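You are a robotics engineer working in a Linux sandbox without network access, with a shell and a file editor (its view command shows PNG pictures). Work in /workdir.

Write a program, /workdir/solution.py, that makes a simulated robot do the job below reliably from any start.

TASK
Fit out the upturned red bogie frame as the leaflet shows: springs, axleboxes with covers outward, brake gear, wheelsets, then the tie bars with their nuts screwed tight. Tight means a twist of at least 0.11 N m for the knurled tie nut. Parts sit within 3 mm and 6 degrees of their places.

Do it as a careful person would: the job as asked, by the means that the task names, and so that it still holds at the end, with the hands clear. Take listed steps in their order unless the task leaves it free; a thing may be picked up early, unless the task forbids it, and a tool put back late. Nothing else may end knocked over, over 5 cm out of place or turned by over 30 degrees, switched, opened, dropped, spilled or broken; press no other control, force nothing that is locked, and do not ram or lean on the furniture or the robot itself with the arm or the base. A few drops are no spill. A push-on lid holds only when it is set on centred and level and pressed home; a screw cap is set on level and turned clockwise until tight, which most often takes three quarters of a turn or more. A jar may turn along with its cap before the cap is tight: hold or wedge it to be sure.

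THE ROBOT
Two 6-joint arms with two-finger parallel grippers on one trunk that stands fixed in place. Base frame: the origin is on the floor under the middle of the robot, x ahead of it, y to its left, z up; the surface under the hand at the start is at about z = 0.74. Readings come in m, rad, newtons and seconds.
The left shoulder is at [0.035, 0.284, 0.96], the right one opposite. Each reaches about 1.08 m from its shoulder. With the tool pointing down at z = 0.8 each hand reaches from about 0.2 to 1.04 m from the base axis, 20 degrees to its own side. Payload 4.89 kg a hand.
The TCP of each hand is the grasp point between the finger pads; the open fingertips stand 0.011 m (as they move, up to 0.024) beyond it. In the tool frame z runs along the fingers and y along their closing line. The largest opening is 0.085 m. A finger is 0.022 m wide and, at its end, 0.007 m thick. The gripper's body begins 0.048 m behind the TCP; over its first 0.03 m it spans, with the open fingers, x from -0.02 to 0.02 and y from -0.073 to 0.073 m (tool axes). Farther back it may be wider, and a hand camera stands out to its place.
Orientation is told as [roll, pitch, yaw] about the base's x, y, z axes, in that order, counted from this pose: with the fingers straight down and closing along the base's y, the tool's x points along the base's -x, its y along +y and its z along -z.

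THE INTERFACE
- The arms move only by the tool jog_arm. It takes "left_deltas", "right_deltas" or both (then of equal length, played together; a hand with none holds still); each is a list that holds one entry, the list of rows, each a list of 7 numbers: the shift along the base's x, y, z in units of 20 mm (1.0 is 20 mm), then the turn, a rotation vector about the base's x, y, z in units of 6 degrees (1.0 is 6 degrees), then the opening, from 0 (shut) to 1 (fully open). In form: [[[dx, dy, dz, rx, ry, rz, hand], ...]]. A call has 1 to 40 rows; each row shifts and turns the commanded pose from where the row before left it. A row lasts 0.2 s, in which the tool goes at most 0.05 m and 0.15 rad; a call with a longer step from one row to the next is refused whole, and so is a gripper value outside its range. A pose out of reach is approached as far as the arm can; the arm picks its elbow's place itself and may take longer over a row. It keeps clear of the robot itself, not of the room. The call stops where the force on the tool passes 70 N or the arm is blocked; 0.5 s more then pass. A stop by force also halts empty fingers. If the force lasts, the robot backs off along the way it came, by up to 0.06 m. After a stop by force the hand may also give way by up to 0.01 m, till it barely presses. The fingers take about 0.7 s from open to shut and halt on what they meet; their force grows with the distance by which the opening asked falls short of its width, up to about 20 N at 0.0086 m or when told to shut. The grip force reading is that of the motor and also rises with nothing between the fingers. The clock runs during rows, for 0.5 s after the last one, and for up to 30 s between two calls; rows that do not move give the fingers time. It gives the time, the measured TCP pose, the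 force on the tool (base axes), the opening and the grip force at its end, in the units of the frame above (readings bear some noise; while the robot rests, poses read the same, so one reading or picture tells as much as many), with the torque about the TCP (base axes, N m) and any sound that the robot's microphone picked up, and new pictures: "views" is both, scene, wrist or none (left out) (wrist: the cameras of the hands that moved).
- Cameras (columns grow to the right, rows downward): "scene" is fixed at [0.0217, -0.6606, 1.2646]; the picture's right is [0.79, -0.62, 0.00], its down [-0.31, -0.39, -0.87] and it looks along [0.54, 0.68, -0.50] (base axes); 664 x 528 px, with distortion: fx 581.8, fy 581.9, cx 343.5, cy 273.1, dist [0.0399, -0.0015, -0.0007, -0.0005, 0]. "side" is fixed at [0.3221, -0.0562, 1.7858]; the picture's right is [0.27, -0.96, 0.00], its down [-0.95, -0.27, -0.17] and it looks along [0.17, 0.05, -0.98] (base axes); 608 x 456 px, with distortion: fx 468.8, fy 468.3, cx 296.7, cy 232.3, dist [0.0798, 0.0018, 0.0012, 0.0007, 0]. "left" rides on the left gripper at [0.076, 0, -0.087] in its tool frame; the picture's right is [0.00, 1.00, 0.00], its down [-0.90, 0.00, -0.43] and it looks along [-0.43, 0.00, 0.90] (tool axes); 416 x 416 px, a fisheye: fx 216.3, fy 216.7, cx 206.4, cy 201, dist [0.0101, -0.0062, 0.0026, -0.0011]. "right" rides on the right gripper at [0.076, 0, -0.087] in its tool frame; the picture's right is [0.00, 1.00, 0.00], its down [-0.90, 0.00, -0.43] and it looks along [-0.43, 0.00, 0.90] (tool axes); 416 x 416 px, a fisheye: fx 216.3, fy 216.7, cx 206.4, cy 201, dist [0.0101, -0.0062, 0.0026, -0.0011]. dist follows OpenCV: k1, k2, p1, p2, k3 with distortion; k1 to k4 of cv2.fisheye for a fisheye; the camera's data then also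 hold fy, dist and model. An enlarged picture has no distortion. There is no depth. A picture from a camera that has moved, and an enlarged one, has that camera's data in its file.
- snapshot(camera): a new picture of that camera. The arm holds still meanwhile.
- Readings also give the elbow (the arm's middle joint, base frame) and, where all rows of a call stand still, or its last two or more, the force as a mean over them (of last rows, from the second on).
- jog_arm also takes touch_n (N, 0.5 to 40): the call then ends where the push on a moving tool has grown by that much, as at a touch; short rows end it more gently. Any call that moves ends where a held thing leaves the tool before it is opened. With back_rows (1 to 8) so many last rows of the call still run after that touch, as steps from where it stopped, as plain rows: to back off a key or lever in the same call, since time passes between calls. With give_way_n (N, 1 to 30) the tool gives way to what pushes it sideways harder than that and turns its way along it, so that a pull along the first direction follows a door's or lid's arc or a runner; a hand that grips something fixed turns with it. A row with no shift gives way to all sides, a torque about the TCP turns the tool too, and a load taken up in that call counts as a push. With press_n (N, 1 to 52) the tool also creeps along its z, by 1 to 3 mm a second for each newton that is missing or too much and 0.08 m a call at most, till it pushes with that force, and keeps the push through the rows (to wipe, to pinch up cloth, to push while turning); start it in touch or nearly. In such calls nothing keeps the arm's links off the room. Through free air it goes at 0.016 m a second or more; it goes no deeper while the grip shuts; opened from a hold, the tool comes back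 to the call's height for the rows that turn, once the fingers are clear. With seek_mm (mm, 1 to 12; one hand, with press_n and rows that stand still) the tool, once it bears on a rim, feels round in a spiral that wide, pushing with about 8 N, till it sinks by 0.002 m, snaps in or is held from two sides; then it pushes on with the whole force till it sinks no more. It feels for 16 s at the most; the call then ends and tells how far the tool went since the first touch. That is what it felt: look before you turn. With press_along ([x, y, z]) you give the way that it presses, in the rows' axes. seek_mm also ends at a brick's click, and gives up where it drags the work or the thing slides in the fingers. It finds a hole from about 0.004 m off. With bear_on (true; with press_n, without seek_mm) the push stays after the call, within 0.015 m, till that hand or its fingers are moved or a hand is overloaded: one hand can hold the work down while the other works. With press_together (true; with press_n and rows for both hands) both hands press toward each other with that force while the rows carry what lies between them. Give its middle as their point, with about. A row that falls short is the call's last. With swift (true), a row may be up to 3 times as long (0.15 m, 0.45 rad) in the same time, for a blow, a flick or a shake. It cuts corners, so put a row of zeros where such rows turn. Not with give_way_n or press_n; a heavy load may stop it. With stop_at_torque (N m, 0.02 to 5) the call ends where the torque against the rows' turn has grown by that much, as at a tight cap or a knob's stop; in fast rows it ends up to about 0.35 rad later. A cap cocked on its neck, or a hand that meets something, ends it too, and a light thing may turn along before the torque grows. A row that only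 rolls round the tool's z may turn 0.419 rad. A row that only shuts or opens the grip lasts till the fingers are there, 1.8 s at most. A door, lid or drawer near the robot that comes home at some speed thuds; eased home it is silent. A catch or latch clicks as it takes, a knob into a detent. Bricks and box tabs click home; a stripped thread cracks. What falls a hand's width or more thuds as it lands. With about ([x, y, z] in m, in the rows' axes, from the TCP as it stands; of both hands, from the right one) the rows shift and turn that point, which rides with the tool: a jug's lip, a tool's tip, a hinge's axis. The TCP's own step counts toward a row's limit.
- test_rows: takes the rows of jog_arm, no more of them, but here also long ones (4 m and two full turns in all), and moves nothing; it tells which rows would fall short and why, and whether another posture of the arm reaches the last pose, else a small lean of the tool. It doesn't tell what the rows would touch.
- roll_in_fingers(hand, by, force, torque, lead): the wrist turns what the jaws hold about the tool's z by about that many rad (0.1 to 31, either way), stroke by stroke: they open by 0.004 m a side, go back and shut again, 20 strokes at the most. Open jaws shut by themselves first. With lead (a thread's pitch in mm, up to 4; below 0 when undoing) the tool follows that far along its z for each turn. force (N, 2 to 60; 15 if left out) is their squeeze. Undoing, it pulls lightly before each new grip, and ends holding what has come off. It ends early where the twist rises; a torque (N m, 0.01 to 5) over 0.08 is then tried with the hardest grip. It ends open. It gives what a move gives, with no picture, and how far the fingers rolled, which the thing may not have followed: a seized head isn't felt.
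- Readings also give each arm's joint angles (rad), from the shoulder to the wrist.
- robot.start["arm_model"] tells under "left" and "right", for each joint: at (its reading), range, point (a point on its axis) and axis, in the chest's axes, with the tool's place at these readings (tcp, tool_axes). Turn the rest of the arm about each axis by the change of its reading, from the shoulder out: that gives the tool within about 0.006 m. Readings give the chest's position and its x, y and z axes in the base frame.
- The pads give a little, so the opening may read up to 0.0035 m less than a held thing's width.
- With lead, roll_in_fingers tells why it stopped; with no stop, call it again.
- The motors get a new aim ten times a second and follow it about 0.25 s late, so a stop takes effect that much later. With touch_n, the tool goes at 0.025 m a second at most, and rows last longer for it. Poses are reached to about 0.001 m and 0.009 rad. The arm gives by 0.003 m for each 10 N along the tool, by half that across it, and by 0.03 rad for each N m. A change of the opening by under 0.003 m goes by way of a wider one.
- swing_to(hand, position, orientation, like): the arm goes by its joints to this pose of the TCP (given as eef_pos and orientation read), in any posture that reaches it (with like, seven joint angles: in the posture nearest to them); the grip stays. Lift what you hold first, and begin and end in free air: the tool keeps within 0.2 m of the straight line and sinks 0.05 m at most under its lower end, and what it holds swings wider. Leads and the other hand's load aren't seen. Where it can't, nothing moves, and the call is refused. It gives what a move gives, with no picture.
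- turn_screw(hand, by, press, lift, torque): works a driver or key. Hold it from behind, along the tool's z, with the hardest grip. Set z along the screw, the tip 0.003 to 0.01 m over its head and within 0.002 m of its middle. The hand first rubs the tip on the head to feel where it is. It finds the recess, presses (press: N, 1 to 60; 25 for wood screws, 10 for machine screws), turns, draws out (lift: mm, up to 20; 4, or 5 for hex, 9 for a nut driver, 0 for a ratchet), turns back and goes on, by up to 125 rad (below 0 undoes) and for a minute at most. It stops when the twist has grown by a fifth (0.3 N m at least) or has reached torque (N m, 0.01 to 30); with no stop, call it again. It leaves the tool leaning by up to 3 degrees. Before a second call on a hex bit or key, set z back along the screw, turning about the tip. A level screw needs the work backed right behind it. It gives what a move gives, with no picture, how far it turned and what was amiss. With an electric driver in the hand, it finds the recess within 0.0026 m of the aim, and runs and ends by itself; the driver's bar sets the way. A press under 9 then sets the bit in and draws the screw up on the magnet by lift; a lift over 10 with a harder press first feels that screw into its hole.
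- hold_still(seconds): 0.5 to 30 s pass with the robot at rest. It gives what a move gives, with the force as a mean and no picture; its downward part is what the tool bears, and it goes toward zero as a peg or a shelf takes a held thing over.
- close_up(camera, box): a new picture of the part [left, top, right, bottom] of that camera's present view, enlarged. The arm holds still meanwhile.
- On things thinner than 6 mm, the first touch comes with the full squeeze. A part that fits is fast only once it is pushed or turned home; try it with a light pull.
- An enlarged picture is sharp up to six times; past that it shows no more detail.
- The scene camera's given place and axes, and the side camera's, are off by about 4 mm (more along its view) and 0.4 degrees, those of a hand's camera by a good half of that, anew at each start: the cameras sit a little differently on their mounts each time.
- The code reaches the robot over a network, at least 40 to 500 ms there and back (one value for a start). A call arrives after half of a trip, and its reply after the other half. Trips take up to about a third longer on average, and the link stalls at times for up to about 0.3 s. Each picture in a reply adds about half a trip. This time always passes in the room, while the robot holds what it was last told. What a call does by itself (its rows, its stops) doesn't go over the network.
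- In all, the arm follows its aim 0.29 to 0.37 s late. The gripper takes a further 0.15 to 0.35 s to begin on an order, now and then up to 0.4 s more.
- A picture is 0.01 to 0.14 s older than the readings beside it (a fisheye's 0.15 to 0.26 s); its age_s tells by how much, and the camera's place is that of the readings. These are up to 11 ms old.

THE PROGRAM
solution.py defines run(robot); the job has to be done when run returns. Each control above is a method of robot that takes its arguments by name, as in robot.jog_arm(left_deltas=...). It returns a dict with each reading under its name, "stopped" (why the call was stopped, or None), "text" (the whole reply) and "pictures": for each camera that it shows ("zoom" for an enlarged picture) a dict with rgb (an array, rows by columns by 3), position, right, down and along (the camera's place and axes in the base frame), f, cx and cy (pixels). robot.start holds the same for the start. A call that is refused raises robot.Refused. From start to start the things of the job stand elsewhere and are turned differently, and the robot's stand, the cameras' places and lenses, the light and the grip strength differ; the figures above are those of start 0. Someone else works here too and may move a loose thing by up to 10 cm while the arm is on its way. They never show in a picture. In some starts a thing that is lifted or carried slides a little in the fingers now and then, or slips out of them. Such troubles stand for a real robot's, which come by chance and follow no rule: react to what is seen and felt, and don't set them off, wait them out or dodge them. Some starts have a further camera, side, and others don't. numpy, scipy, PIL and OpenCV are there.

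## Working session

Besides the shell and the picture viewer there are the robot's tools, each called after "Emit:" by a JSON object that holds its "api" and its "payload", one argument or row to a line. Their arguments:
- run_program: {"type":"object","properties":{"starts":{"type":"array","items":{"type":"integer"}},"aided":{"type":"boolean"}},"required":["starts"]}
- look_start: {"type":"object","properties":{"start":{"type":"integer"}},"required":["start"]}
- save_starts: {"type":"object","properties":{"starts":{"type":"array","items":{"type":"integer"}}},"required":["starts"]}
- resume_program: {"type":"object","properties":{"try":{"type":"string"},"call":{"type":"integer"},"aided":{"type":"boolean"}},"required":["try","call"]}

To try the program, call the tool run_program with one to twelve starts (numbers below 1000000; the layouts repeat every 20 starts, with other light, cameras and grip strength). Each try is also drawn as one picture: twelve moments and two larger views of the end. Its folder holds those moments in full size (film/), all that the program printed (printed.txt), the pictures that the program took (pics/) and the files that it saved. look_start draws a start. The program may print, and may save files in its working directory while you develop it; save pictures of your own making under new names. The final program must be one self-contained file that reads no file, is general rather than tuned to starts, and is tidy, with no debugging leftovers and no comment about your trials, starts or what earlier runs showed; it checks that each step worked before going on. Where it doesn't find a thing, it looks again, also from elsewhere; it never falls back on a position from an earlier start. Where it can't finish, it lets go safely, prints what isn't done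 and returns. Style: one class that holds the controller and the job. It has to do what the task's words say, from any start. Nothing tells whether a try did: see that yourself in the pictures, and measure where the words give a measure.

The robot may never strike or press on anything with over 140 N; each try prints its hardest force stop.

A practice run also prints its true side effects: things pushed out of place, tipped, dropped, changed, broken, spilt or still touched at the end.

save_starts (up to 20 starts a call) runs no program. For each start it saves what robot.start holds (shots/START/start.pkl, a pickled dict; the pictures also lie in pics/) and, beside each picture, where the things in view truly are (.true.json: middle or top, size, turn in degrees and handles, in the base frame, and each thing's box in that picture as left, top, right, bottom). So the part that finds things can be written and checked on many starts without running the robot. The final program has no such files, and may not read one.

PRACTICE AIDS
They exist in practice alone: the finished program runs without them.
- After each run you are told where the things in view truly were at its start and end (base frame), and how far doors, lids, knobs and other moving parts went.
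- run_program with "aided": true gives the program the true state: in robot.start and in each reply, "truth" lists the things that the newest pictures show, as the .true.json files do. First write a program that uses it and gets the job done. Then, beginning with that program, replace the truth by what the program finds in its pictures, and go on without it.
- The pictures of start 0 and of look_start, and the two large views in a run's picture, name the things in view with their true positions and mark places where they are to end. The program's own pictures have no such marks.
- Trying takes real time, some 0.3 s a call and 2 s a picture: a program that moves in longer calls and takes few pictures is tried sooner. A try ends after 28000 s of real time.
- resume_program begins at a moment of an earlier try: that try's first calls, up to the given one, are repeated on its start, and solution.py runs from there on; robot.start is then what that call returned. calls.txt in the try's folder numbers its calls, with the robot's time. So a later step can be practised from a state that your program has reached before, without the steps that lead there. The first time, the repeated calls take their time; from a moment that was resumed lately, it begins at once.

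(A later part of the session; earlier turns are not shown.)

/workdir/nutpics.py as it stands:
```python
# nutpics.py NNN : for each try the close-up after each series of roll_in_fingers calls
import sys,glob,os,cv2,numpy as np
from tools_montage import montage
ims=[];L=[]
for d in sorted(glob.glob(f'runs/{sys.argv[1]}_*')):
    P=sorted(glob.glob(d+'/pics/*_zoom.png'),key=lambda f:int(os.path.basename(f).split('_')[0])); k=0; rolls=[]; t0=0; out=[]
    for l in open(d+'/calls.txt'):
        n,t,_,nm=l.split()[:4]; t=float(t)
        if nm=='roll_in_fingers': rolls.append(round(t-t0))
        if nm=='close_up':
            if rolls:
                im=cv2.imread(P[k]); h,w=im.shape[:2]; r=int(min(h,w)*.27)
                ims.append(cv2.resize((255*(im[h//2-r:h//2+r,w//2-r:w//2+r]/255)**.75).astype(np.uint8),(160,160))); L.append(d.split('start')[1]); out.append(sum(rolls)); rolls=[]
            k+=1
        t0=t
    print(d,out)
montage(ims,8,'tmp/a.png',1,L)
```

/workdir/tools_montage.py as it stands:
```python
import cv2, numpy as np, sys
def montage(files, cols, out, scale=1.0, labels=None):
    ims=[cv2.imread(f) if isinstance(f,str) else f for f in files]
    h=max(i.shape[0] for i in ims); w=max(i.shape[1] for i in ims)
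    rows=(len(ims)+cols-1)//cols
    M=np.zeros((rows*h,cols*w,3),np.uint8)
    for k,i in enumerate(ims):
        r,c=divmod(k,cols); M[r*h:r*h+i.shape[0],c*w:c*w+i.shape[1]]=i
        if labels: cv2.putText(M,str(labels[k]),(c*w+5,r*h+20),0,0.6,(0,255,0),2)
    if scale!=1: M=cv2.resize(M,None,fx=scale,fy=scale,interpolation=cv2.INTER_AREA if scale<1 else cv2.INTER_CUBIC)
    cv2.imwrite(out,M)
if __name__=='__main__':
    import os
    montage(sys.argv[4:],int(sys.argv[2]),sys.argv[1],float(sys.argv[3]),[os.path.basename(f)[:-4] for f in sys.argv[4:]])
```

View /workdir/tmp/a.png

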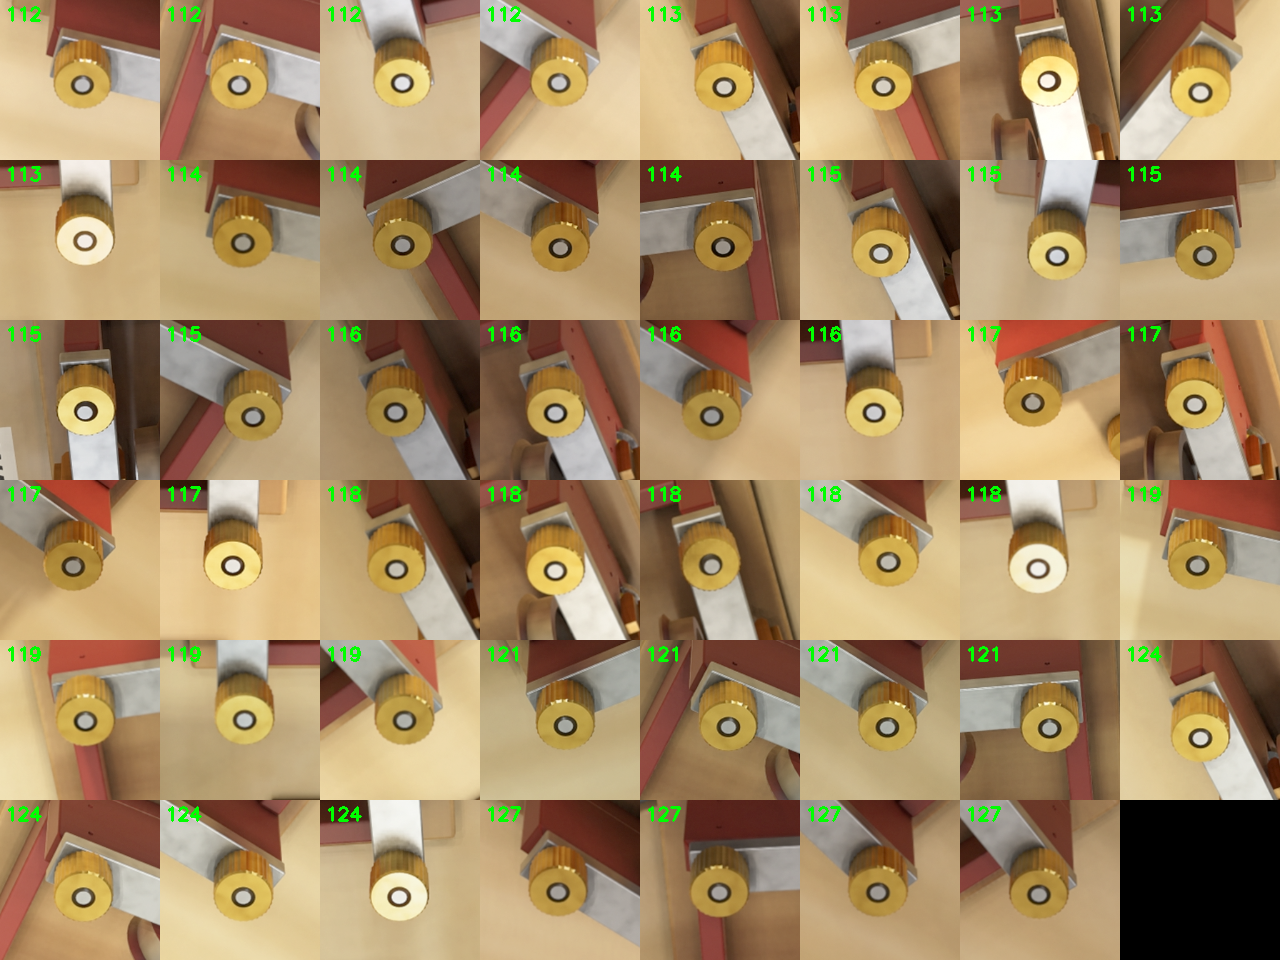

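Emit:
{"api": "run_program", "payload": {
  "starts": [131,132,133,135,136,138,140,141,142,143,146,150],
  "aided": false
}}

```text
start 131: the program ran to its end; ended at 2229 s after 762 calls; force stops 0; side effects: none; picture: runs/023_start131/film.png
truly, at the start (base frame, m): bogie frame middle [0.505, 0.1, 0.791], turned -90.0 degrees; yellow coil spring middle [0.432, -0.32, 0.746], turned 177.0 degrees; bronze axlebox middle [0.394, -0.12, 0.759], turned -66.0 degrees; yellow coil spring middle [0.654, -0.249, 0.758], turned 179.0 degrees; bronze axlebox middle [0.681, -0.092, 0.759], turned 67.0 degrees; yellow coil spring middle [0.59, -0.189, 0.758], turned -68.0 degrees; bronze axlebox middle [0.543, -0.189, 0.759], turned -77.0 degrees; yellow coil spring middle [0.669, -0.284, 0.758], turned -29.0 degrees; bronze axlebox middle [0.71, -0.19, 0.759], turned 45.0 degrees; wheelset middle [0.5, 0.414, 0.78], turned -90.0 degrees; tie bar middle [0.73, 0.178, 0.748], turned 87.0 degrees; blue brake beam middle [0.614, 0.355, 0.761], turned 0.0 degrees; wheelset middle [0.5, 0.314, 0.78], turned -90.0 degrees; tie bar middle [0.638, 0.129, 0.757], turned 76.0 degrees; blue brake beam middle [0.666, 0.44, 0.761], turned -15.0 degrees; brass brake link middle [0.373, -0.198, 0.751], turned 161.0 degrees
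truly, at the end (base frame, m): bogie frame middle [0.505, 0.1, 0.791], turned -90.0 degrees; yellow coil spring middle [0.441, 0.155, 0.784], turned -20.0 degrees; bronze axlebox middle [0.571, 0.045, 0.803], turned 90.0 degrees; yellow coil spring middle [0.569, 0.045, 0.784], turned 114.0 degrees; bronze axlebox middle [0.44, 0.045, 0.803], turned -90.0 degrees; yellow coil spring middle [0.441, 0.046, 0.784], turned 20.0 degrees; bronze axlebox middle [0.57, 0.155, 0.803], turned 90.0 degrees; yellow coil spring middle [0.569, 0.155, 0.784], turned -116.0 degrees; bronze axlebox middle [0.439, 0.155, 0.803], turned -90.0 degrees; wheelset middle [0.506, 0.154, 0.808], turned -90.0 degrees; tie bar middle [0.442, 0.1, 0.823], turned 90.0 degrees; blue brake beam middle [0.505, 0.083, 0.809], turned -90.0 degrees; wheelset middle [0.506, 0.044, 0.808], turned -90.0 degrees; tie bar middle [0.569, 0.101, 0.823], turned 90.0 degrees; blue brake beam middle [0.505, 0.117, 0.809], turned 90.0 degrees; brass brake link middle [0.505, 0.099, 0.814], turned 90.0 degrees

start 132: the program ran to its end; ended at 2178 s after 841 calls; force stops 0; side effects: none; picture: runs/023_start132/film.png
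truly, at the start (base frame, m): bogie frame middle [0.655, 0.0, 0.791], turned -90.0 degrees; yellow coil spring middle [0.806, -0.255, 0.758], turned 153.0 degrees; bronze axlebox middle [0.749, -0.379, 0.759], turned -18.0 degrees; yellow coil spring middle [0.705, -0.162, 0.758], turned 76.0 degrees; bronze axlebox middle [0.841, -0.314, 0.759], turned -175.0 degrees; yellow coil spring middle [0.512, -0.142, 0.746], turned -89.0 degrees; bronze axlebox middle [0.74, -0.433, 0.75], turned 133.0 degrees; yellow coil spring middle [0.512, -0.052, 0.746], turned -90.0 degrees; bronze axlebox middle [0.54, -0.31, 0.759], turned 0.0 degrees; wheelset middle [0.65, 0.314, 0.78], turned -90.0 degrees; tie bar middle [0.792, 0.0, 0.757], turned -90.0 degrees; blue brake beam middle [0.764, 0.255, 0.761], turned 0.0 degrees; wheelset middle [0.65, 0.214, 0.78], turned -90.0 degrees; tie bar middle [0.838, 0.0, 0.757], turned -90.0 degrees; blue brake beam middle [0.844, 0.268, 0.761], turned 12.0 degrees; brass brake link middle [0.53, -0.098, 0.753], turned 174.0 degrees
truly, at the end (base frame, m): bogie frame middle [0.655, 0.0, 0.791], turned -90.0 degrees; yellow coil spring middle [0.719, -0.056, 0.784], turned -124.0 degrees; bronze axlebox middle [0.721, 0.055, 0.803], turned 90.0 degrees; yellow coil spring middle [0.591, -0.055, 0.784], turned 98.0 degrees; bronze axlebox middle [0.589, -0.055, 0.803], turned -90.0 degrees; yellow coil spring middle [0.591, 0.055, 0.784], turned 67.0 degrees; bronze axlebox middle [0.589, 0.055, 0.803], turned -90.0 degrees; yellow coil spring middle [0.72, 0.055, 0.784], turned -113.0 degrees; bronze axlebox middle [0.72, -0.055, 0.803], turned 90.0 degrees; wheelset middle [0.656, 0.055, 0.808], turned -90.0 degrees; tie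 bar middle [0.719, 0.001, 0.823], turned -90.0 degrees; blue brake beam middle [0.655, -0.017, 0.809], turned -90.0 degrees; wheelset middle [0.655, -0.055, 0.808], turned -90.0 degrees; tie bar middle [0.591, 0.0, 0.823], turned -90.0 degrees; blue brake beam middle [0.655, 0.017, 0.809], turned 90.0 degrees; brass brake link middle [0.655, -0.001, 0.814], turned 90.0 degrees
Trying again: the axlebox slipped out.
Trying again: the axlebox is no longer where it was.
Trying again: the brake beam slipped out.
Trying again: the nut slipped out.

start 133: the program ran to its end; ended at 2247 s after 851 calls; force stops 0; side effects: none; picture: runs/023_start133/film.png
truly, at the start (base frame, m): bogie frame middle [0.626, 0.043, 0.791], turned 87.0 degrees; yellow coil spring middle [0.55, -0.199, 0.758], turned 130.0 degrees; bronze axlebox middle [0.634, -0.332, 0.759], turned 11.0 degrees; yellow coil spring middle [0.586, -0.282, 0.758], turned 97.0 degrees; bronze axlebox middle [0.559, -0.369, 0.75], turned -33.0 degrees; yellow coil spring middle [0.527, -0.31, 0.749], turned 107.0 degrees; bronze axlebox middle [0.716, -0.231, 0.759], turned 14.0 degrees; yellow coil spring middle [0.724, -0.31, 0.758], turned -111.0 degrees; bronze axlebox middle [0.521, -0.132, 0.754], turned -117.0 degrees; wheelset middle [0.65, 0.364, 0.78], turned -90.0 degrees; tie bar middle [0.792, 0.05, 0.757], turned -90.0 degrees; blue brake beam middle [0.826, 0.235, 0.761], turned -99.0 degrees; wheelset middle [0.65, 0.264, 0.78], turned -90.0 degrees; tie bar middle [0.904, 0.003, 0.748], turned 91.0 degrees; blue brake beam middle [0.821, 0.332, 0.761], turned -27.0 degrees; brass brake link middle [0.872, -0.297, 0.752], turned -138.0 degrees
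truly, at the end (base frame, m): bogie frame middle [0.626, 0.043, 0.791], turned 87.0 degrees; yellow coil spring middle [0.559, -0.008, 0.784], turned -159.0 degrees; bronze axlebox middle [0.564, 0.101, 0.803], turned -93.0 degrees; yellow coil spring middle [0.693, 0.094, 0.784], turned -176.0 degrees; bronze axlebox middle [0.694, 0.094, 0.803], turned 87.0 degrees; yellow coil spring middle [0.564, 0.101, 0.784], turned -161.0 degrees; bronze axlebox middle [0.558, -0.008, 0.803], turned -93.0 degrees; yellow coil spring middle [0.687, -0.016, 0.784], turned -26.0 degrees; bronze axlebox middle [0.689, -0.015, 0.803], turned 87.0 degrees; wheelset middle [0.629, 0.097, 0.808], turned -93.0 degrees; tie bar middle [0.69, 0.04, 0.823], turned -93.0 degrees; blue brake beam middle [0.625, 0.025, 0.809], turned -93.0 degrees; wheelset middle [0.622, -0.012, 0.808], turned -93.0 degrees; tie bar middle [0.561, 0.046, 0.823], turned 87.0 degrees; blue brake beam middle [0.626, 0.06, 0.809], turned 87.0 degrees; brass brake link middle [0.625, 0.042, 0.814], turned -93.0 degrees
Trying again: the brake beam is no longer where it was.
Trying again: the nut didn't come tight.

start 135: the program ran to its end; ended at 2562 s after 1050 calls; force stops 0; side effects: none; picture: runs/023_start135/film.png
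truly, at the start (base frame, m): bogie frame middle [0.555, 0.05, 0.791], turned -90.0 degrees; yellow coil spring middle [0.656, -0.381, 0.749], turned 33.0 degrees; bronze axlebox middle [0.445, -0.222, 0.759], turned -67.0 degrees; yellow coil spring middle [0.788, -0.297, 0.746], turned -93.0 degrees; bronze axlebox middle [0.706, -0.26, 0.759], turned -104.0 degrees; yellow coil spring middle [0.702, -0.33, 0.758], turned -148.0 degrees; bronze axlebox middle [0.574, -0.384, 0.75], turned -117.0 degrees; yellow coil spring middle [0.409, -0.081, 0.749], turned -84.0 degrees; bronze axlebox middle [0.448, -0.376, 0.751], turned -163.0 degrees; wheelset middle [0.55, 0.364, 0.78], turned -90.0 degrees; tie bar middle [0.692, 0.05, 0.757], turned -90.0 degrees; blue brake beam middle [0.427, 0.205, 0.759], turned -16.0 degrees; wheelset middle [0.55, 0.264, 0.78], turned -90.0 degrees; tie bar middle [0.738, 0.05, 0.757], turned -90.0 degrees; blue brake beam middle [0.715, 0.384, 0.761], turned 157.0 degrees; brass brake link middle [0.446, -0.301, 0.754], turned -28.0 degrees
truly, at the end (base frame, m): bogie frame middle [0.555, 0.05, 0.791], turned -90.0 degrees; yellow coil spring middle [0.619, 0.105, 0.784], turned 11.0 degrees; bronze axlebox middle [0.489, -0.005, 0.803], turned -90.0 degrees; yellow coil spring middle [0.491, 0.106, 0.784], turned 145.0 degrees; bronze axlebox middle [0.62, 0.105, 0.803], turned 90.0 degrees; yellow coil spring middle [0.491, -0.005, 0.784], turned 112.0 degrees; bronze axlebox middle [0.49, 0.105, 0.803], turned -90.0 degrees; yellow coil spring middle [0.619, -0.005, 0.784], turned -5.0 degrees; bronze axlebox middle [0.621, -0.005, 0.803], turned 90.0 degrees; wheelset middle [0.556, 0.105, 0.808], turned -90.0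 degrees; tie bar middle [0.618, 0.051, 0.823], turned -90.0 degrees; blue brake beam middle [0.556, 0.032, 0.809], turned -90.0 degrees; wheelset middle [0.555, -0.005, 0.808], turned -90.0 degrees; tie bar middle [0.491, 0.05, 0.823], turned -90.0 degrees; blue brake beam middle [0.555, 0.067, 0.809], turned 90.0 degrees; brass brake link middle [0.556, 0.05, 0.814], turned -90.0 degrees
Trying again: the spring is no longer where it was.
Trying again: the axlebox slipped out.
Trying again: the nut didn't come tight.

start 136: the program ran to its end; ended at 2121 s after 825 calls; force stops 0; side effects: none; picture: runs/023_start136/film.png
truly, at the start (base frame, m): bogie frame middle [0.605, 0.05, 0.791], turned -90.0 degrees; yellow coil spring middle [0.459, -0.084, 0.749], turned 162.0 degrees; bronze axlebox middle [0.632, -0.126, 0.759], turned 125.0 degrees; yellow coil spring middle [0.828, -0.242, 0.749], turned 32.0 degrees; bronze axlebox middle [0.49, 0.031, 0.759], turned 117.0 degrees; yellow coil spring middle [0.518, -0.114, 0.758], turned 154.0 degrees; bronze axlebox middle [0.713, -0.337, 0.759], turned 127.0 degrees; yellow coil spring middle [0.514, -0.218, 0.758], turned 48.0 degrees; bronze axlebox middle [0.738, -0.158, 0.759], turned 168.0 degrees; wheelset middle [0.6, 0.364, 0.78], turned -90.0 degrees; tie bar middle [0.718, 0.015, 0.757], turned -90.0 degrees; blue brake beam middle [0.757, 0.216, 0.761], turned -79.0 degrees; wheelset middle [0.6, 0.264, 0.78], turned -90.0 degrees; tie bar middle [0.788, 0.05, 0.757], turned -90.0 degrees; blue brake beam middle [0.79, 0.309, 0.761], turned 83.0 degrees; brass brake link middle [0.792, -0.348, 0.754], turned -100.0 degrees
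truly, at the end (base frame, m): bogie frame middle [0.605, 0.05, 0.791], turned -90.0 degrees; yellow coil spring middle [0.541, -0.004, 0.784], turned -115.0 degrees; bronze axlebox middle [0.671, -0.005, 0.803], turned 90.0 degrees; yellow coil spring middle [0.542, 0.106, 0.784], turned 114.0 degrees; bronze axlebox middle [0.539, 0.105, 0.803], turned -90.0 degrees; yellow coil spring middle [0.669, 0.106, 0.784], turned -66.0 degrees; bronze axlebox middle [0.671, 0.105, 0.803], turned 90.0 degrees; yellow coil spring middle [0.669, -0.005, 0.784], turned 137.0 degrees; bronze axlebox middle [0.54, -0.005, 0.803], turned -90.0 degrees; wheelset middle [0.606, 0.104, 0.808], turned -90.0 degrees; tie bar middle [0.67, 0.051, 0.823], turned -90.0 degrees; blue brake beam middle [0.605, 0.033, 0.809], turned -90.0 degrees; wheelset middle [0.606, -0.005, 0.808], turned -90.0 degrees; tie bar middle [0.541, 0.051, 0.823], turned -90.0 degrees; blue brake beam middle [0.606, 0.067, 0.809], turned 90.0 degrees; brass brake link middle [0.606, 0.051, 0.814], turned -90.0 degrees
Trying again: the spring is no longer where it was.
Trying again: the spring slipped out.
Trying again: the fingers didn't shut squarely on the axlebox.
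Trying again: the brake beam slipped out.

start 138: the program ran to its end; ended at 2497 s after 886 calls; force stops 0; side effects: none; picture: runs/023_start138/film.png
truly, at the start (base frame, m): bogie frame middle [0.655, 0.05, 0.791], turned -90.0 degrees; yellow coil spring middle [0.847, -0.362, 0.749], turned 36.0 degrees; bronze axlebox middle [0.757, -0.19, 0.759], turned -136.0 degrees; yellow coil spring middle [0.838, -0.221, 0.758], turned 55.0 degrees; bronze axlebox middle [0.519, -0.122, 0.755], turned -170.0 degrees; yellow coil spring middle [0.523, -0.346, 0.749], turned 173.0 degrees; bronze axlebox middle [0.78, -0.368, 0.75], turned -153.0 degrees; yellow coil spring middle [0.539, -0.059, 0.758], turned 130.0 degrees; bronze axlebox middle [0.813, -0.275, 0.759], turned -106.0 degrees; wheelset middle [0.65, 0.364, 0.78], turned -90.0 degrees; tie bar middle [0.792, 0.05, 0.757], turned -90.0 degrees; blue brake beam middle [0.622, 0.451, 0.761], turned 110.0 degrees; wheelset middle [0.65, 0.264, 0.78], turned -90.0 degrees; tie bar middle [0.878, -0.027, 0.748], turned 88.0 degrees; blue brake beam middle [0.789, 0.242, 0.761], turned -33.0 degrees; brass brake link middle [0.885, 0.126, 0.75], turned -36.0 degrees
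truly, at the end (base frame, m): bogie frame middle [0.655, 0.05, 0.791], turned -90.0 degrees; yellow coil spring middle [0.591, 0.106, 0.784], turned -47.0 degrees; bronze axlebox middle [0.59, -0.004, 0.803], turned -90.0 degrees; yellow coil spring middle [0.592, -0.004, 0.784], turned 133.0 degrees; bronze axlebox middle [0.721, -0.004, 0.803], turned 90.0 degrees; yellow coil spring middle [0.719, 0.105, 0.784], turned -115.0 degrees; bronze axlebox middle [0.59, 0.105, 0.803], turned -90.0 degrees; yellow coil spring middle [0.72, -0.004, 0.784], turned -158.0 degrees; bronze axlebox middle [0.721, 0.106, 0.803], turned 90.0 degrees; wheelset middle [0.656, 0.105, 0.808], turned -90.0 degrees; tie bar middle [0.72, 0.051, 0.823], turned -90.0 degrees; blue brake beam middle [0.655, 0.067, 0.809], turned 90.0 degrees; wheelset middle [0.656, -0.005, 0.808], turned -90.0 degrees; tie bar middle [0.592, 0.05, 0.823], turned 90.0 degrees; blue brake beam middle [0.655, 0.033, 0.809], turned -90.0 degrees; brass brake link middle [0.656, 0.051, 0.814], turned -90.0 degrees
Trying again: the spring is no longer where it was.
Trying again: the nut didn't come tight.

start 140: the program ran to its end; ended at 1916 s after 757 calls; force stops 0; side effects: none; picture: runs/023_start140/film.png
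truly, at the start (base frame, m): bogie frame middle [0.505, 0.0, 0.791], turned -90.0 degrees; yellow coil spring middle [0.554, -0.337, 0.758], turned 161.0 degrees; bronze axlebox middle [0.746, -0.249, 0.75], turned 103.0 degrees; yellow coil spring middle [0.762, -0.003, 0.749], turned 3.0 degrees; bronze axlebox middle [0.711, -0.153, 0.759], turned 162.0 degrees; yellow coil spring middle [0.524, -0.246, 0.758], turned 13.0 degrees; bronze axlebox middle [0.643, -0.161, 0.759], turned 37.0 degrees; yellow coil spring middle [0.552, -0.388, 0.758], turned 41.0 degrees; bronze axlebox middle [0.495, -0.319, 0.759], turned 58.0 degrees; wheelset middle [0.5, 0.314, 0.78], turned -90.0 degrees; tie bar middle [0.642, 0.0, 0.757], turned -90.0 degrees; blue brake beam middle [0.677, 0.186, 0.761], turned -69.0 degrees; wheelset middle [0.5, 0.214, 0.78], turned -90.0 degrees; tie bar middle [0.688, 0.0, 0.757], turned -90.0 degrees; blue brake beam middle [0.7, 0.309, 0.761], turned 141.0 degrees; brass brake link middle [0.39, -0.266, 0.754], turned 27.0 degrees
truly, at the end (base frame, m): bogie frame middle [0.505, 0.0, 0.791], turned -90.0 degrees; yellow coil spring middle [0.441, 0.055, 0.784], turned 70.0 degrees; bronze axlebox middle [0.44, 0.056, 0.803], turned -90.0 degrees; yellow coil spring middle [0.569, 0.056, 0.784], turned 67.0 degrees; bronze axlebox middle [0.439, -0.055, 0.803], turned -90.0 degrees; yellow coil spring middle [0.441, -0.054, 0.784], turned 95.0 degrees; bronze axlebox middle [0.571, -0.055, 0.803], turned 90.0 degrees; yellow coil spring middle [0.569, -0.054, 0.784], turned -20.0 degrees; bronze axlebox middle [0.57, 0.055, 0.803], turned 90.0 degrees; wheelset middle [0.505, 0.055, 0.808], turned -90.0 degrees; tie bar middle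 [0.569, 0.0, 0.823], turned -90.0 degrees; blue brake beam middle [0.505, -0.017, 0.809], turned -90.0 degrees; wheelset middle [0.506, -0.055, 0.808], turned -90.0 degrees; tie bar middle [0.441, -0.001, 0.823], turned -90.0 degrees; blue brake beam middle [0.505, 0.018, 0.809], turned 90.0 degrees; brass brake link middle [0.504, 0.0, 0.814], turned 90.0 degrees
Trying again: the spring is no longer where it was.

start 141: the program ran to its end; ended at 2120 s after 833 calls; force stops 0; side effects: none; picture: runs/023_start141/film.png
truly, at the start (base frame, m): bogie frame middle [0.563, 0.121, 0.791], turned -84.0 degrees; yellow coil spring middle [0.583, -0.205, 0.758], turned -23.0 degrees; bronze axlebox middle [0.552, -0.293, 0.759], turned -45.0 degrees; yellow coil spring middle [0.713, -0.093, 0.758], turned -105.0 degrees; bronze axlebox middle [0.738, -0.265, 0.759], turned 20.0 degrees; yellow coil spring middle [0.438, -0.339, 0.749], turned 127.0 degrees; bronze axlebox middle [0.475, -0.153, 0.759], turned -33.0 degrees; yellow coil spring middle [0.615, -0.27, 0.758], turned 132.0 degrees; bronze axlebox middle [0.472, -0.297, 0.759], turned -6.0 degrees; wheelset middle [0.55, 0.414, 0.78], turned -90.0 degrees; tie bar middle [0.692, 0.1, 0.757], turned -90.0 degrees; blue brake beam middle [0.764, 0.25, 0.761], turned 33.0 degrees; wheelset middle [0.55, 0.314, 0.78], turned -90.0 degrees; tie bar middle [0.783, -0.017, 0.754], turned 99.0 degrees; blue brake beam middle [0.742, 0.427, 0.761], turned -92.0 degrees; brass brake link middle [0.745, -0.219, 0.754], turned 162.0 degrees
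truly, at the end (base frame, m): bogie frame middle [0.563, 0.121, 0.791], turned -84.0 degrees; yellow coil spring middle [0.621, 0.183, 0.784], turned 62.0 degrees; bronze axlebox middle [0.492, 0.168, 0.803], turned -84.0 degrees; yellow coil spring middle [0.506, 0.06, 0.784], turned -17.0 degrees; bronze axlebox middle [0.504, 0.059, 0.803], turned -84.0 degrees; yellow coil spring middle [0.494, 0.169, 0.784], turned 110.0 degrees; bronze axlebox middle [0.634, 0.073, 0.803], turned 96.0 degrees; yellow coil spring middle [0.632, 0.073, 0.784], turned 54.0 degrees; bronze axlebox middle [0.623, 0.183, 0.803], turned 96.0 degrees; wheelset middle [0.557, 0.175, 0.808], turned -84.0 degrees; tie bar middle [0.627, 0.129, 0.823], turned -84.0 degrees; blue brake beam middle [0.564, 0.104, 0.809], turned -84.0 degrees; wheelset middle [0.569, 0.065, 0.808], turned -84.0 degrees; tie bar middle [0.5, 0.115, 0.823], turned 96.0 degrees; blue brake beam middle [0.561, 0.138, 0.809], turned 96.0 degrees; brass brake link middle [0.562, 0.12, 0.814], turned 96.0 degrees
Trying again: the brake beam slipped out.
Trying again: the brake link slipped out.

start 142: the program ran to its end; ended at 2196 s after 838 calls; force stops 0; side effects: none; picture: runs/023_start142/film.png
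truly, at the start (base frame, m): bogie frame middle [0.655, -0.05, 0.791], turned -90.0 degrees; yellow coil spring middle [0.834, -0.293, 0.758], turned 11.0 degrees; bronze axlebox middle [0.837, -0.145, 0.759], turned -19.0 degrees; yellow coil spring middle [0.699, -0.423, 0.758], turned 113.0 degrees; bronze axlebox middle [0.802, -0.47, 0.75], turned -180.0 degrees; yellow coil spring middle [0.856, -0.234, 0.758], turned 19.0 degrees; bronze axlebox middle [0.68, -0.387, 0.759], turned -6.0 degrees; yellow coil spring middle [0.59, -0.258, 0.758], turned -167.0 degrees; bronze axlebox middle [0.772, -0.023, 0.759], turned 161.0 degrees; wheelset middle [0.65, 0.264, 0.78], turned -90.0 degrees; tie bar middle [0.851, 0.035, 0.757], turned 90.0 degrees; blue brake beam middle [0.704, 0.357, 0.76], turned -63.0 degrees; wheelset middle [0.65, 0.164, 0.78], turned -90.0 degrees; tie bar middle [0.541, -0.147, 0.757], turned -93.0 degrees; blue brake beam middle [0.794, 0.063, 0.761], turned -157.0 degrees; brass brake link middle [0.63, -0.235, 0.754], turned -60.0 degrees
truly, at the end (base frame, m): bogie frame middle [0.655, -0.05, 0.791], turned -90.0 degrees; yellow coil spring middle [0.591, 0.006, 0.784], turned 101.0 degrees; bronze axlebox middle [0.589, -0.105, 0.803], turned -90.0 degrees; yellow coil spring middle [0.718, -0.105, 0.784], turned 66.0 degrees; bronze axlebox middle [0.59, 0.006, 0.803], turned -90.0 degrees; yellow coil spring middle [0.718, 0.005, 0.784], turned 112.0 degrees; bronze axlebox middle [0.72, 0.006, 0.803], turned 90.0 degrees; yellow coil spring middle [0.591, -0.104, 0.784], turned -55.0 degrees; bronze axlebox middle [0.72, -0.105, 0.803], turned 90.0 degrees; wheelset middle [0.655, 0.005, 0.808], turned -90.0 degrees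; tie bar middle [0.719, -0.049, 0.823], turned 90.0 degrees; blue brake beam middle [0.655, -0.033, 0.809], turned 90.0 degrees; wheelset middle [0.654, -0.105, 0.808], turned -90.0 degrees; tie bar middle [0.59, -0.05, 0.823], turned -90.0 degrees; blue brake beam middle [0.655, -0.068, 0.809], turned -90.0 degrees; brass brake link middle [0.655, -0.051, 0.814], turned -90.0 degrees
Trying again: the axlebox is no longer where it was.

start 143: the program ran to its end; ended at 2727 s after 975 calls; force stops 0; side effects: none; picture: runs/023_start143/film.png
truly, at the start (base frame, m): bogie frame middle [0.455, 0.1, 0.791], turned -90.0 degrees; yellow coil spring middle [0.346, -0.138, 0.758], turned 66.0 degrees; bronze axlebox middle [0.43, -0.18, 0.759], turned 103.0 degrees; yellow coil spring middle [0.496, -0.284, 0.758], turned 131.0 degrees; bronze axlebox middle [0.674, -0.064, 0.756], turned -20.0 degrees; yellow coil spring middle [0.554, -0.298, 0.758], turned 26.0 degrees; bronze axlebox middle [0.448, -0.131, 0.759], turned 148.0 degrees; yellow coil spring middle [0.575, -0.058, 0.758], turned -34.0 degrees; bronze axlebox middle [0.37, -0.266, 0.759], turned -108.0 degrees; wheelset middle [0.45, 0.414, 0.78], turned -90.0 degrees; tie bar middle [0.592, 0.1, 0.757], turned -90.0 degrees; blue brake beam middle [0.573, 0.453, 0.761], turned -177.0 degrees; wheelset middle [0.45, 0.314, 0.78], turned -90.0 degrees; tie bar middle [0.638, 0.1, 0.757], turned -90.0 degrees; blue brake beam middle [0.635, 0.383, 0.761], turned 167.0 degrees; brass brake link middle [0.572, -0.247, 0.754], turned 171.0 degrees
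truly, at the end (base frame, m): bogie frame middle [0.455, 0.1, 0.791], turned -90.0 degrees; yellow coil spring middle [0.519, 0.155, 0.784], turned 110.0 degrees; bronze axlebox middle [0.521, 0.155, 0.803], turned 90.0 degrees; yellow coil spring middle [0.52, 0.045, 0.784], turned 21.0 degrees; bronze axlebox middle [0.39, 0.045, 0.803], turned -90.0 degrees; yellow coil spring middle [0.391, 0.154, 0.784], turned 113.0 degrees; bronze axlebox middle [0.521, 0.045, 0.803], turned 90.0 degrees; yellow coil spring middle [0.391, 0.046, 0.784], turned 24.0 degrees; bronze axlebox middle [0.389, 0.155, 0.803], turned -90.0 degrees; wheelset middle [0.455, 0.154, 0.808], turned -90.0 degrees; tie bar middle [0.519, 0.1, 0.823], turned -90.0 degrees; blue brake beam middle [0.455, 0.082, 0.809], turned -90.0 degrees; wheelset middle [0.456, 0.044, 0.808], turned -90.0 degrees; tie bar middle [0.392, 0.101, 0.823], turned -90.0 degrees; blue brake beam middle [0.455, 0.117, 0.809], turned 90.0 degrees; brass brake link middle [0.455, 0.099, 0.814], turned -90.0 degrees
Trying again: the fingers didn't shut squarely on the axlebox.
Trying again: the brake link slipped out.
Trying again: the tie bar slipped out.
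Trying again: the nut slipped out.
Trying again: the nut didn't come tight.

start 146: the program ran to its end; ended at 1988 s after 813 calls; force stops 0; side effects: none; picture: runs/023_start146/film.png
truly, at the start (base frame, m): bogie frame middle [0.555, -0.05, 0.791], turned -90.0 degrees; yellow coil spring middle [0.418, -0.26, 0.749], turned -157.0 degrees; bronze axlebox middle [0.745, -0.37, 0.759], turned -129.0 degrees; yellow coil spring middle [0.446, 0.034, 0.758], turned -87.0 degrees; bronze axlebox middle [0.648, -0.419, 0.759], turned 139.0 degrees; yellow coil spring middle [0.416, -0.009, 0.749], turned -128.0 degrees; bronze axlebox middle [0.671, -0.352, 0.759], turned 178.0 degrees; yellow coil spring middle [0.42, -0.387, 0.749], turned 116.0 degrees; bronze axlebox middle [0.588, -0.26, 0.759], turned -77.0 degrees; wheelset middle [0.55, 0.264, 0.78], turned -90.0 degrees; tie bar middle [0.673, -0.017, 0.757], turned -92.0 degrees; blue brake beam middle [0.65, 0.24, 0.761], turned -173.0 degrees; wheelset middle [0.55, 0.164, 0.78], turned -90.0 degrees; tie bar middle [0.726, -0.082, 0.757], turned 88.0 degrees; blue brake beam middle [0.725, 0.233, 0.761], turned 17.0 degrees; brass brake link middle [0.678, -0.178, 0.754], turned -54.0 degrees
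truly, at the end (base frame, m): bogie frame middle [0.555, -0.05, 0.791], turned -90.0 degrees; yellow coil spring middle [0.492, 0.005, 0.784], turned -65.0 degrees; bronze axlebox middle [0.49, 0.006, 0.803], turned -90.0 degrees; yellow coil spring middle [0.491, -0.105, 0.784], turned -155.0 degrees; bronze axlebox middle [0.62, 0.005, 0.803], turned 90.0 degrees; yellow coil spring middle [0.619, 0.005, 0.784], turned 156.0 degrees; bronze axlebox middle [0.489, -0.104, 0.803], turned -90.0 degrees; yellow coil spring middle [0.619, -0.105, 0.784], turned 22.0 degrees; bronze axlebox middle [0.621, -0.104, 0.803], turned 90.0 degrees; wheelset middle [0.555, 0.005, 0.808], turned -90.0 degrees; tie bar middle [0.619, -0.049, 0.823], turned -90.0 degrees; blue brake beam middle [0.555, -0.067, 0.809], turned -90.0 degrees; wheelset middle [0.556, -0.105, 0.808], turned -90.0 degrees; tie bar middle [0.492, -0.05, 0.823], turned 90.0 degrees; blue brake beam middle [0.555, -0.032, 0.809], turned 90.0 degrees; brass brake link middle [0.555, -0.05, 0.814], turned -90.0 degrees

start 150: the program ran to its end; ended at 3478 s after 1310 calls; force stops 0; side effects: none; picture: runs/023_start150/film.png
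truly, at the start (base frame, m): bogie frame middle [0.622, -0.021, 0.791], turned -88.0 degrees; yellow coil spring middle [0.621, -0.431, 0.749], turned 85.0 degrees; bronze axlebox middle [0.652, -0.331, 0.759], turned 59.0 degrees; yellow coil spring middle [0.554, -0.218, 0.758], turned -59.0 degrees; bronze axlebox middle [0.834, -0.165, 0.759], turned -158.0 degrees; yellow coil spring middle [0.86, -0.373, 0.758], turned 2.0 degrees; bronze axlebox middle [0.864, -0.263, 0.759], turned 105.0 degrees; yellow coil spring middle [0.738, -0.321, 0.758], turned -172.0 degrees; bronze axlebox middle [0.776, -0.425, 0.751], turned -24.0 degrees; wheelset middle [0.65, 0.314, 0.78], turned -90.0 degrees; tie bar middle [0.792, 0.0, 0.757], turned -90.0 degrees; blue brake beam middle [0.894, 0.096, 0.748], turned 7.0 degrees; wheelset middle [0.65, 0.214, 0.78], turned -90.0 degrees; tie bar middle [0.838, 0.0, 0.757], turned -90.0 degrees; blue brake beam middle [0.706, 0.405, 0.761], turned -42.0 degrees; brass brake link middle [0.587, -0.389, 0.754], turned -40.0 degrees
truly, at the end (base frame, m): bogie frame middle [0.622, -0.021, 0.791], turned -88.0 degrees; yellow coil spring middle [0.687, -0.074, 0.784], turned 57.0 degrees; bronze axlebox middle [0.69, -0.074, 0.803], turned 92.0 degrees; yellow coil spring middle [0.56, -0.077, 0.784], turned 25.0 degrees; bronze axlebox middle [0.559, -0.078, 0.803], turned -88.0 degrees; yellow coil spring middle [0.557, 0.033, 0.784], turned 48.0 degrees; bronze axlebox middle [0.686, 0.036, 0.803], turned 92.0 degrees; yellow coil spring middle [0.684, 0.037, 0.784], turned 114.0 degrees; bronze axlebox middle [0.556, 0.033, 0.803], turned -88.0 degrees; wheelset middle [0.621, 0.034, 0.808], turned -88.0 degrees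; tie bar middle [0.686, -0.018, 0.823], turned -88.0 degrees; blue brake beam middle [0.622, -0.038, 0.809], turned -89.0 degrees; wheelset middle [0.624, -0.076, 0.808], turned -88.0 degrees; tie bar middle [0.558, -0.022, 0.823], turned -88.0 degrees; blue brake beam middle [0.621, -0.004, 0.809], turned 92.0 degrees; brass brake link middle [0.622, -0.021, 0.814], turned -88.0 degrees
Trying again: the spring is no longer where it was.
Trying again: the axlebox slipped out.
Trying again: the axlebox doesn't go into its place.
Trying again: the nut can't be cleared away.
Trying again: the nut can't be cleared away.
Trying again: the nut can't be cleared away.
Trying again: the nut can't be cleared away.
Trying again: the nut can't be cleared away.
Trying again: the nut can't be cleared away.
Trying again: the nut can't be cleared away.
Trying again: the nut can't be cleared away.
Trying again: the nut can't be cleared away.
Trying again: the nut can't be cleared away.
Trying again: the nut can't be cleared away.
Stopped: one nut couldn't be fitted. Not fitted: 2 x nut
```

```bash
cd /workdir && ls runs | tail -15 && python nutpics.py 023 && cat runs/023_start150/printed.txt | tail -60
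```

```text
021_start130
022_start6
022_start8
023_start131
023_start132
023_start133
023_start135
023_start136
023_start138
023_start140
023_start141
023_start142
023_start143
023_start146
023_start150
runs/023_start131 [166, 167, 167, 165]
runs/023_start132 [162, 162, 161, 161]
runs/023_start133 [162, 161, 63, 162, 160]
runs/023_start135 [161, 163, 161, 64, 160]
runs/023_start136 [163, 163, 161, 161]
runs/023_start138 [165, 165, 166, 66, 166]
runs/023_start140 [164, 163, 163, 164]
runs/023_start141 [157, 159, 161, 158]
runs/023_start142 [174, 163, 162, 163]
runs/023_start143 [163, 230, 65, 165, 163]
runs/023_start146 [160, 164, 164, 162]
runs/023_start150 [163, 162]
Trying again: the spring is no longer where it was.
Trying again: the axlebox slipped out.
Trying again: the axlebox doesn't go into its place.
Trying again: the nut can't be cleared away.
Trying again: the nut can't be cleared away.
Trying again: the nut can't be cleared away.
Trying again: the nut can't be cleared away.
Trying again: the nut can't be cleared away.
Trying again: the nut can't be cleared away.
Trying again: the nut can't be cleared away.
Trying again: the nut can't be cleared away.
Trying again: the nut can't be cleared away.
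Trying again: the nut can't be cleared away.
Trying again: the nut can't be cleared away.
Stopped: one nut couldn't be fitted. Not fitted: 2 x nut
```

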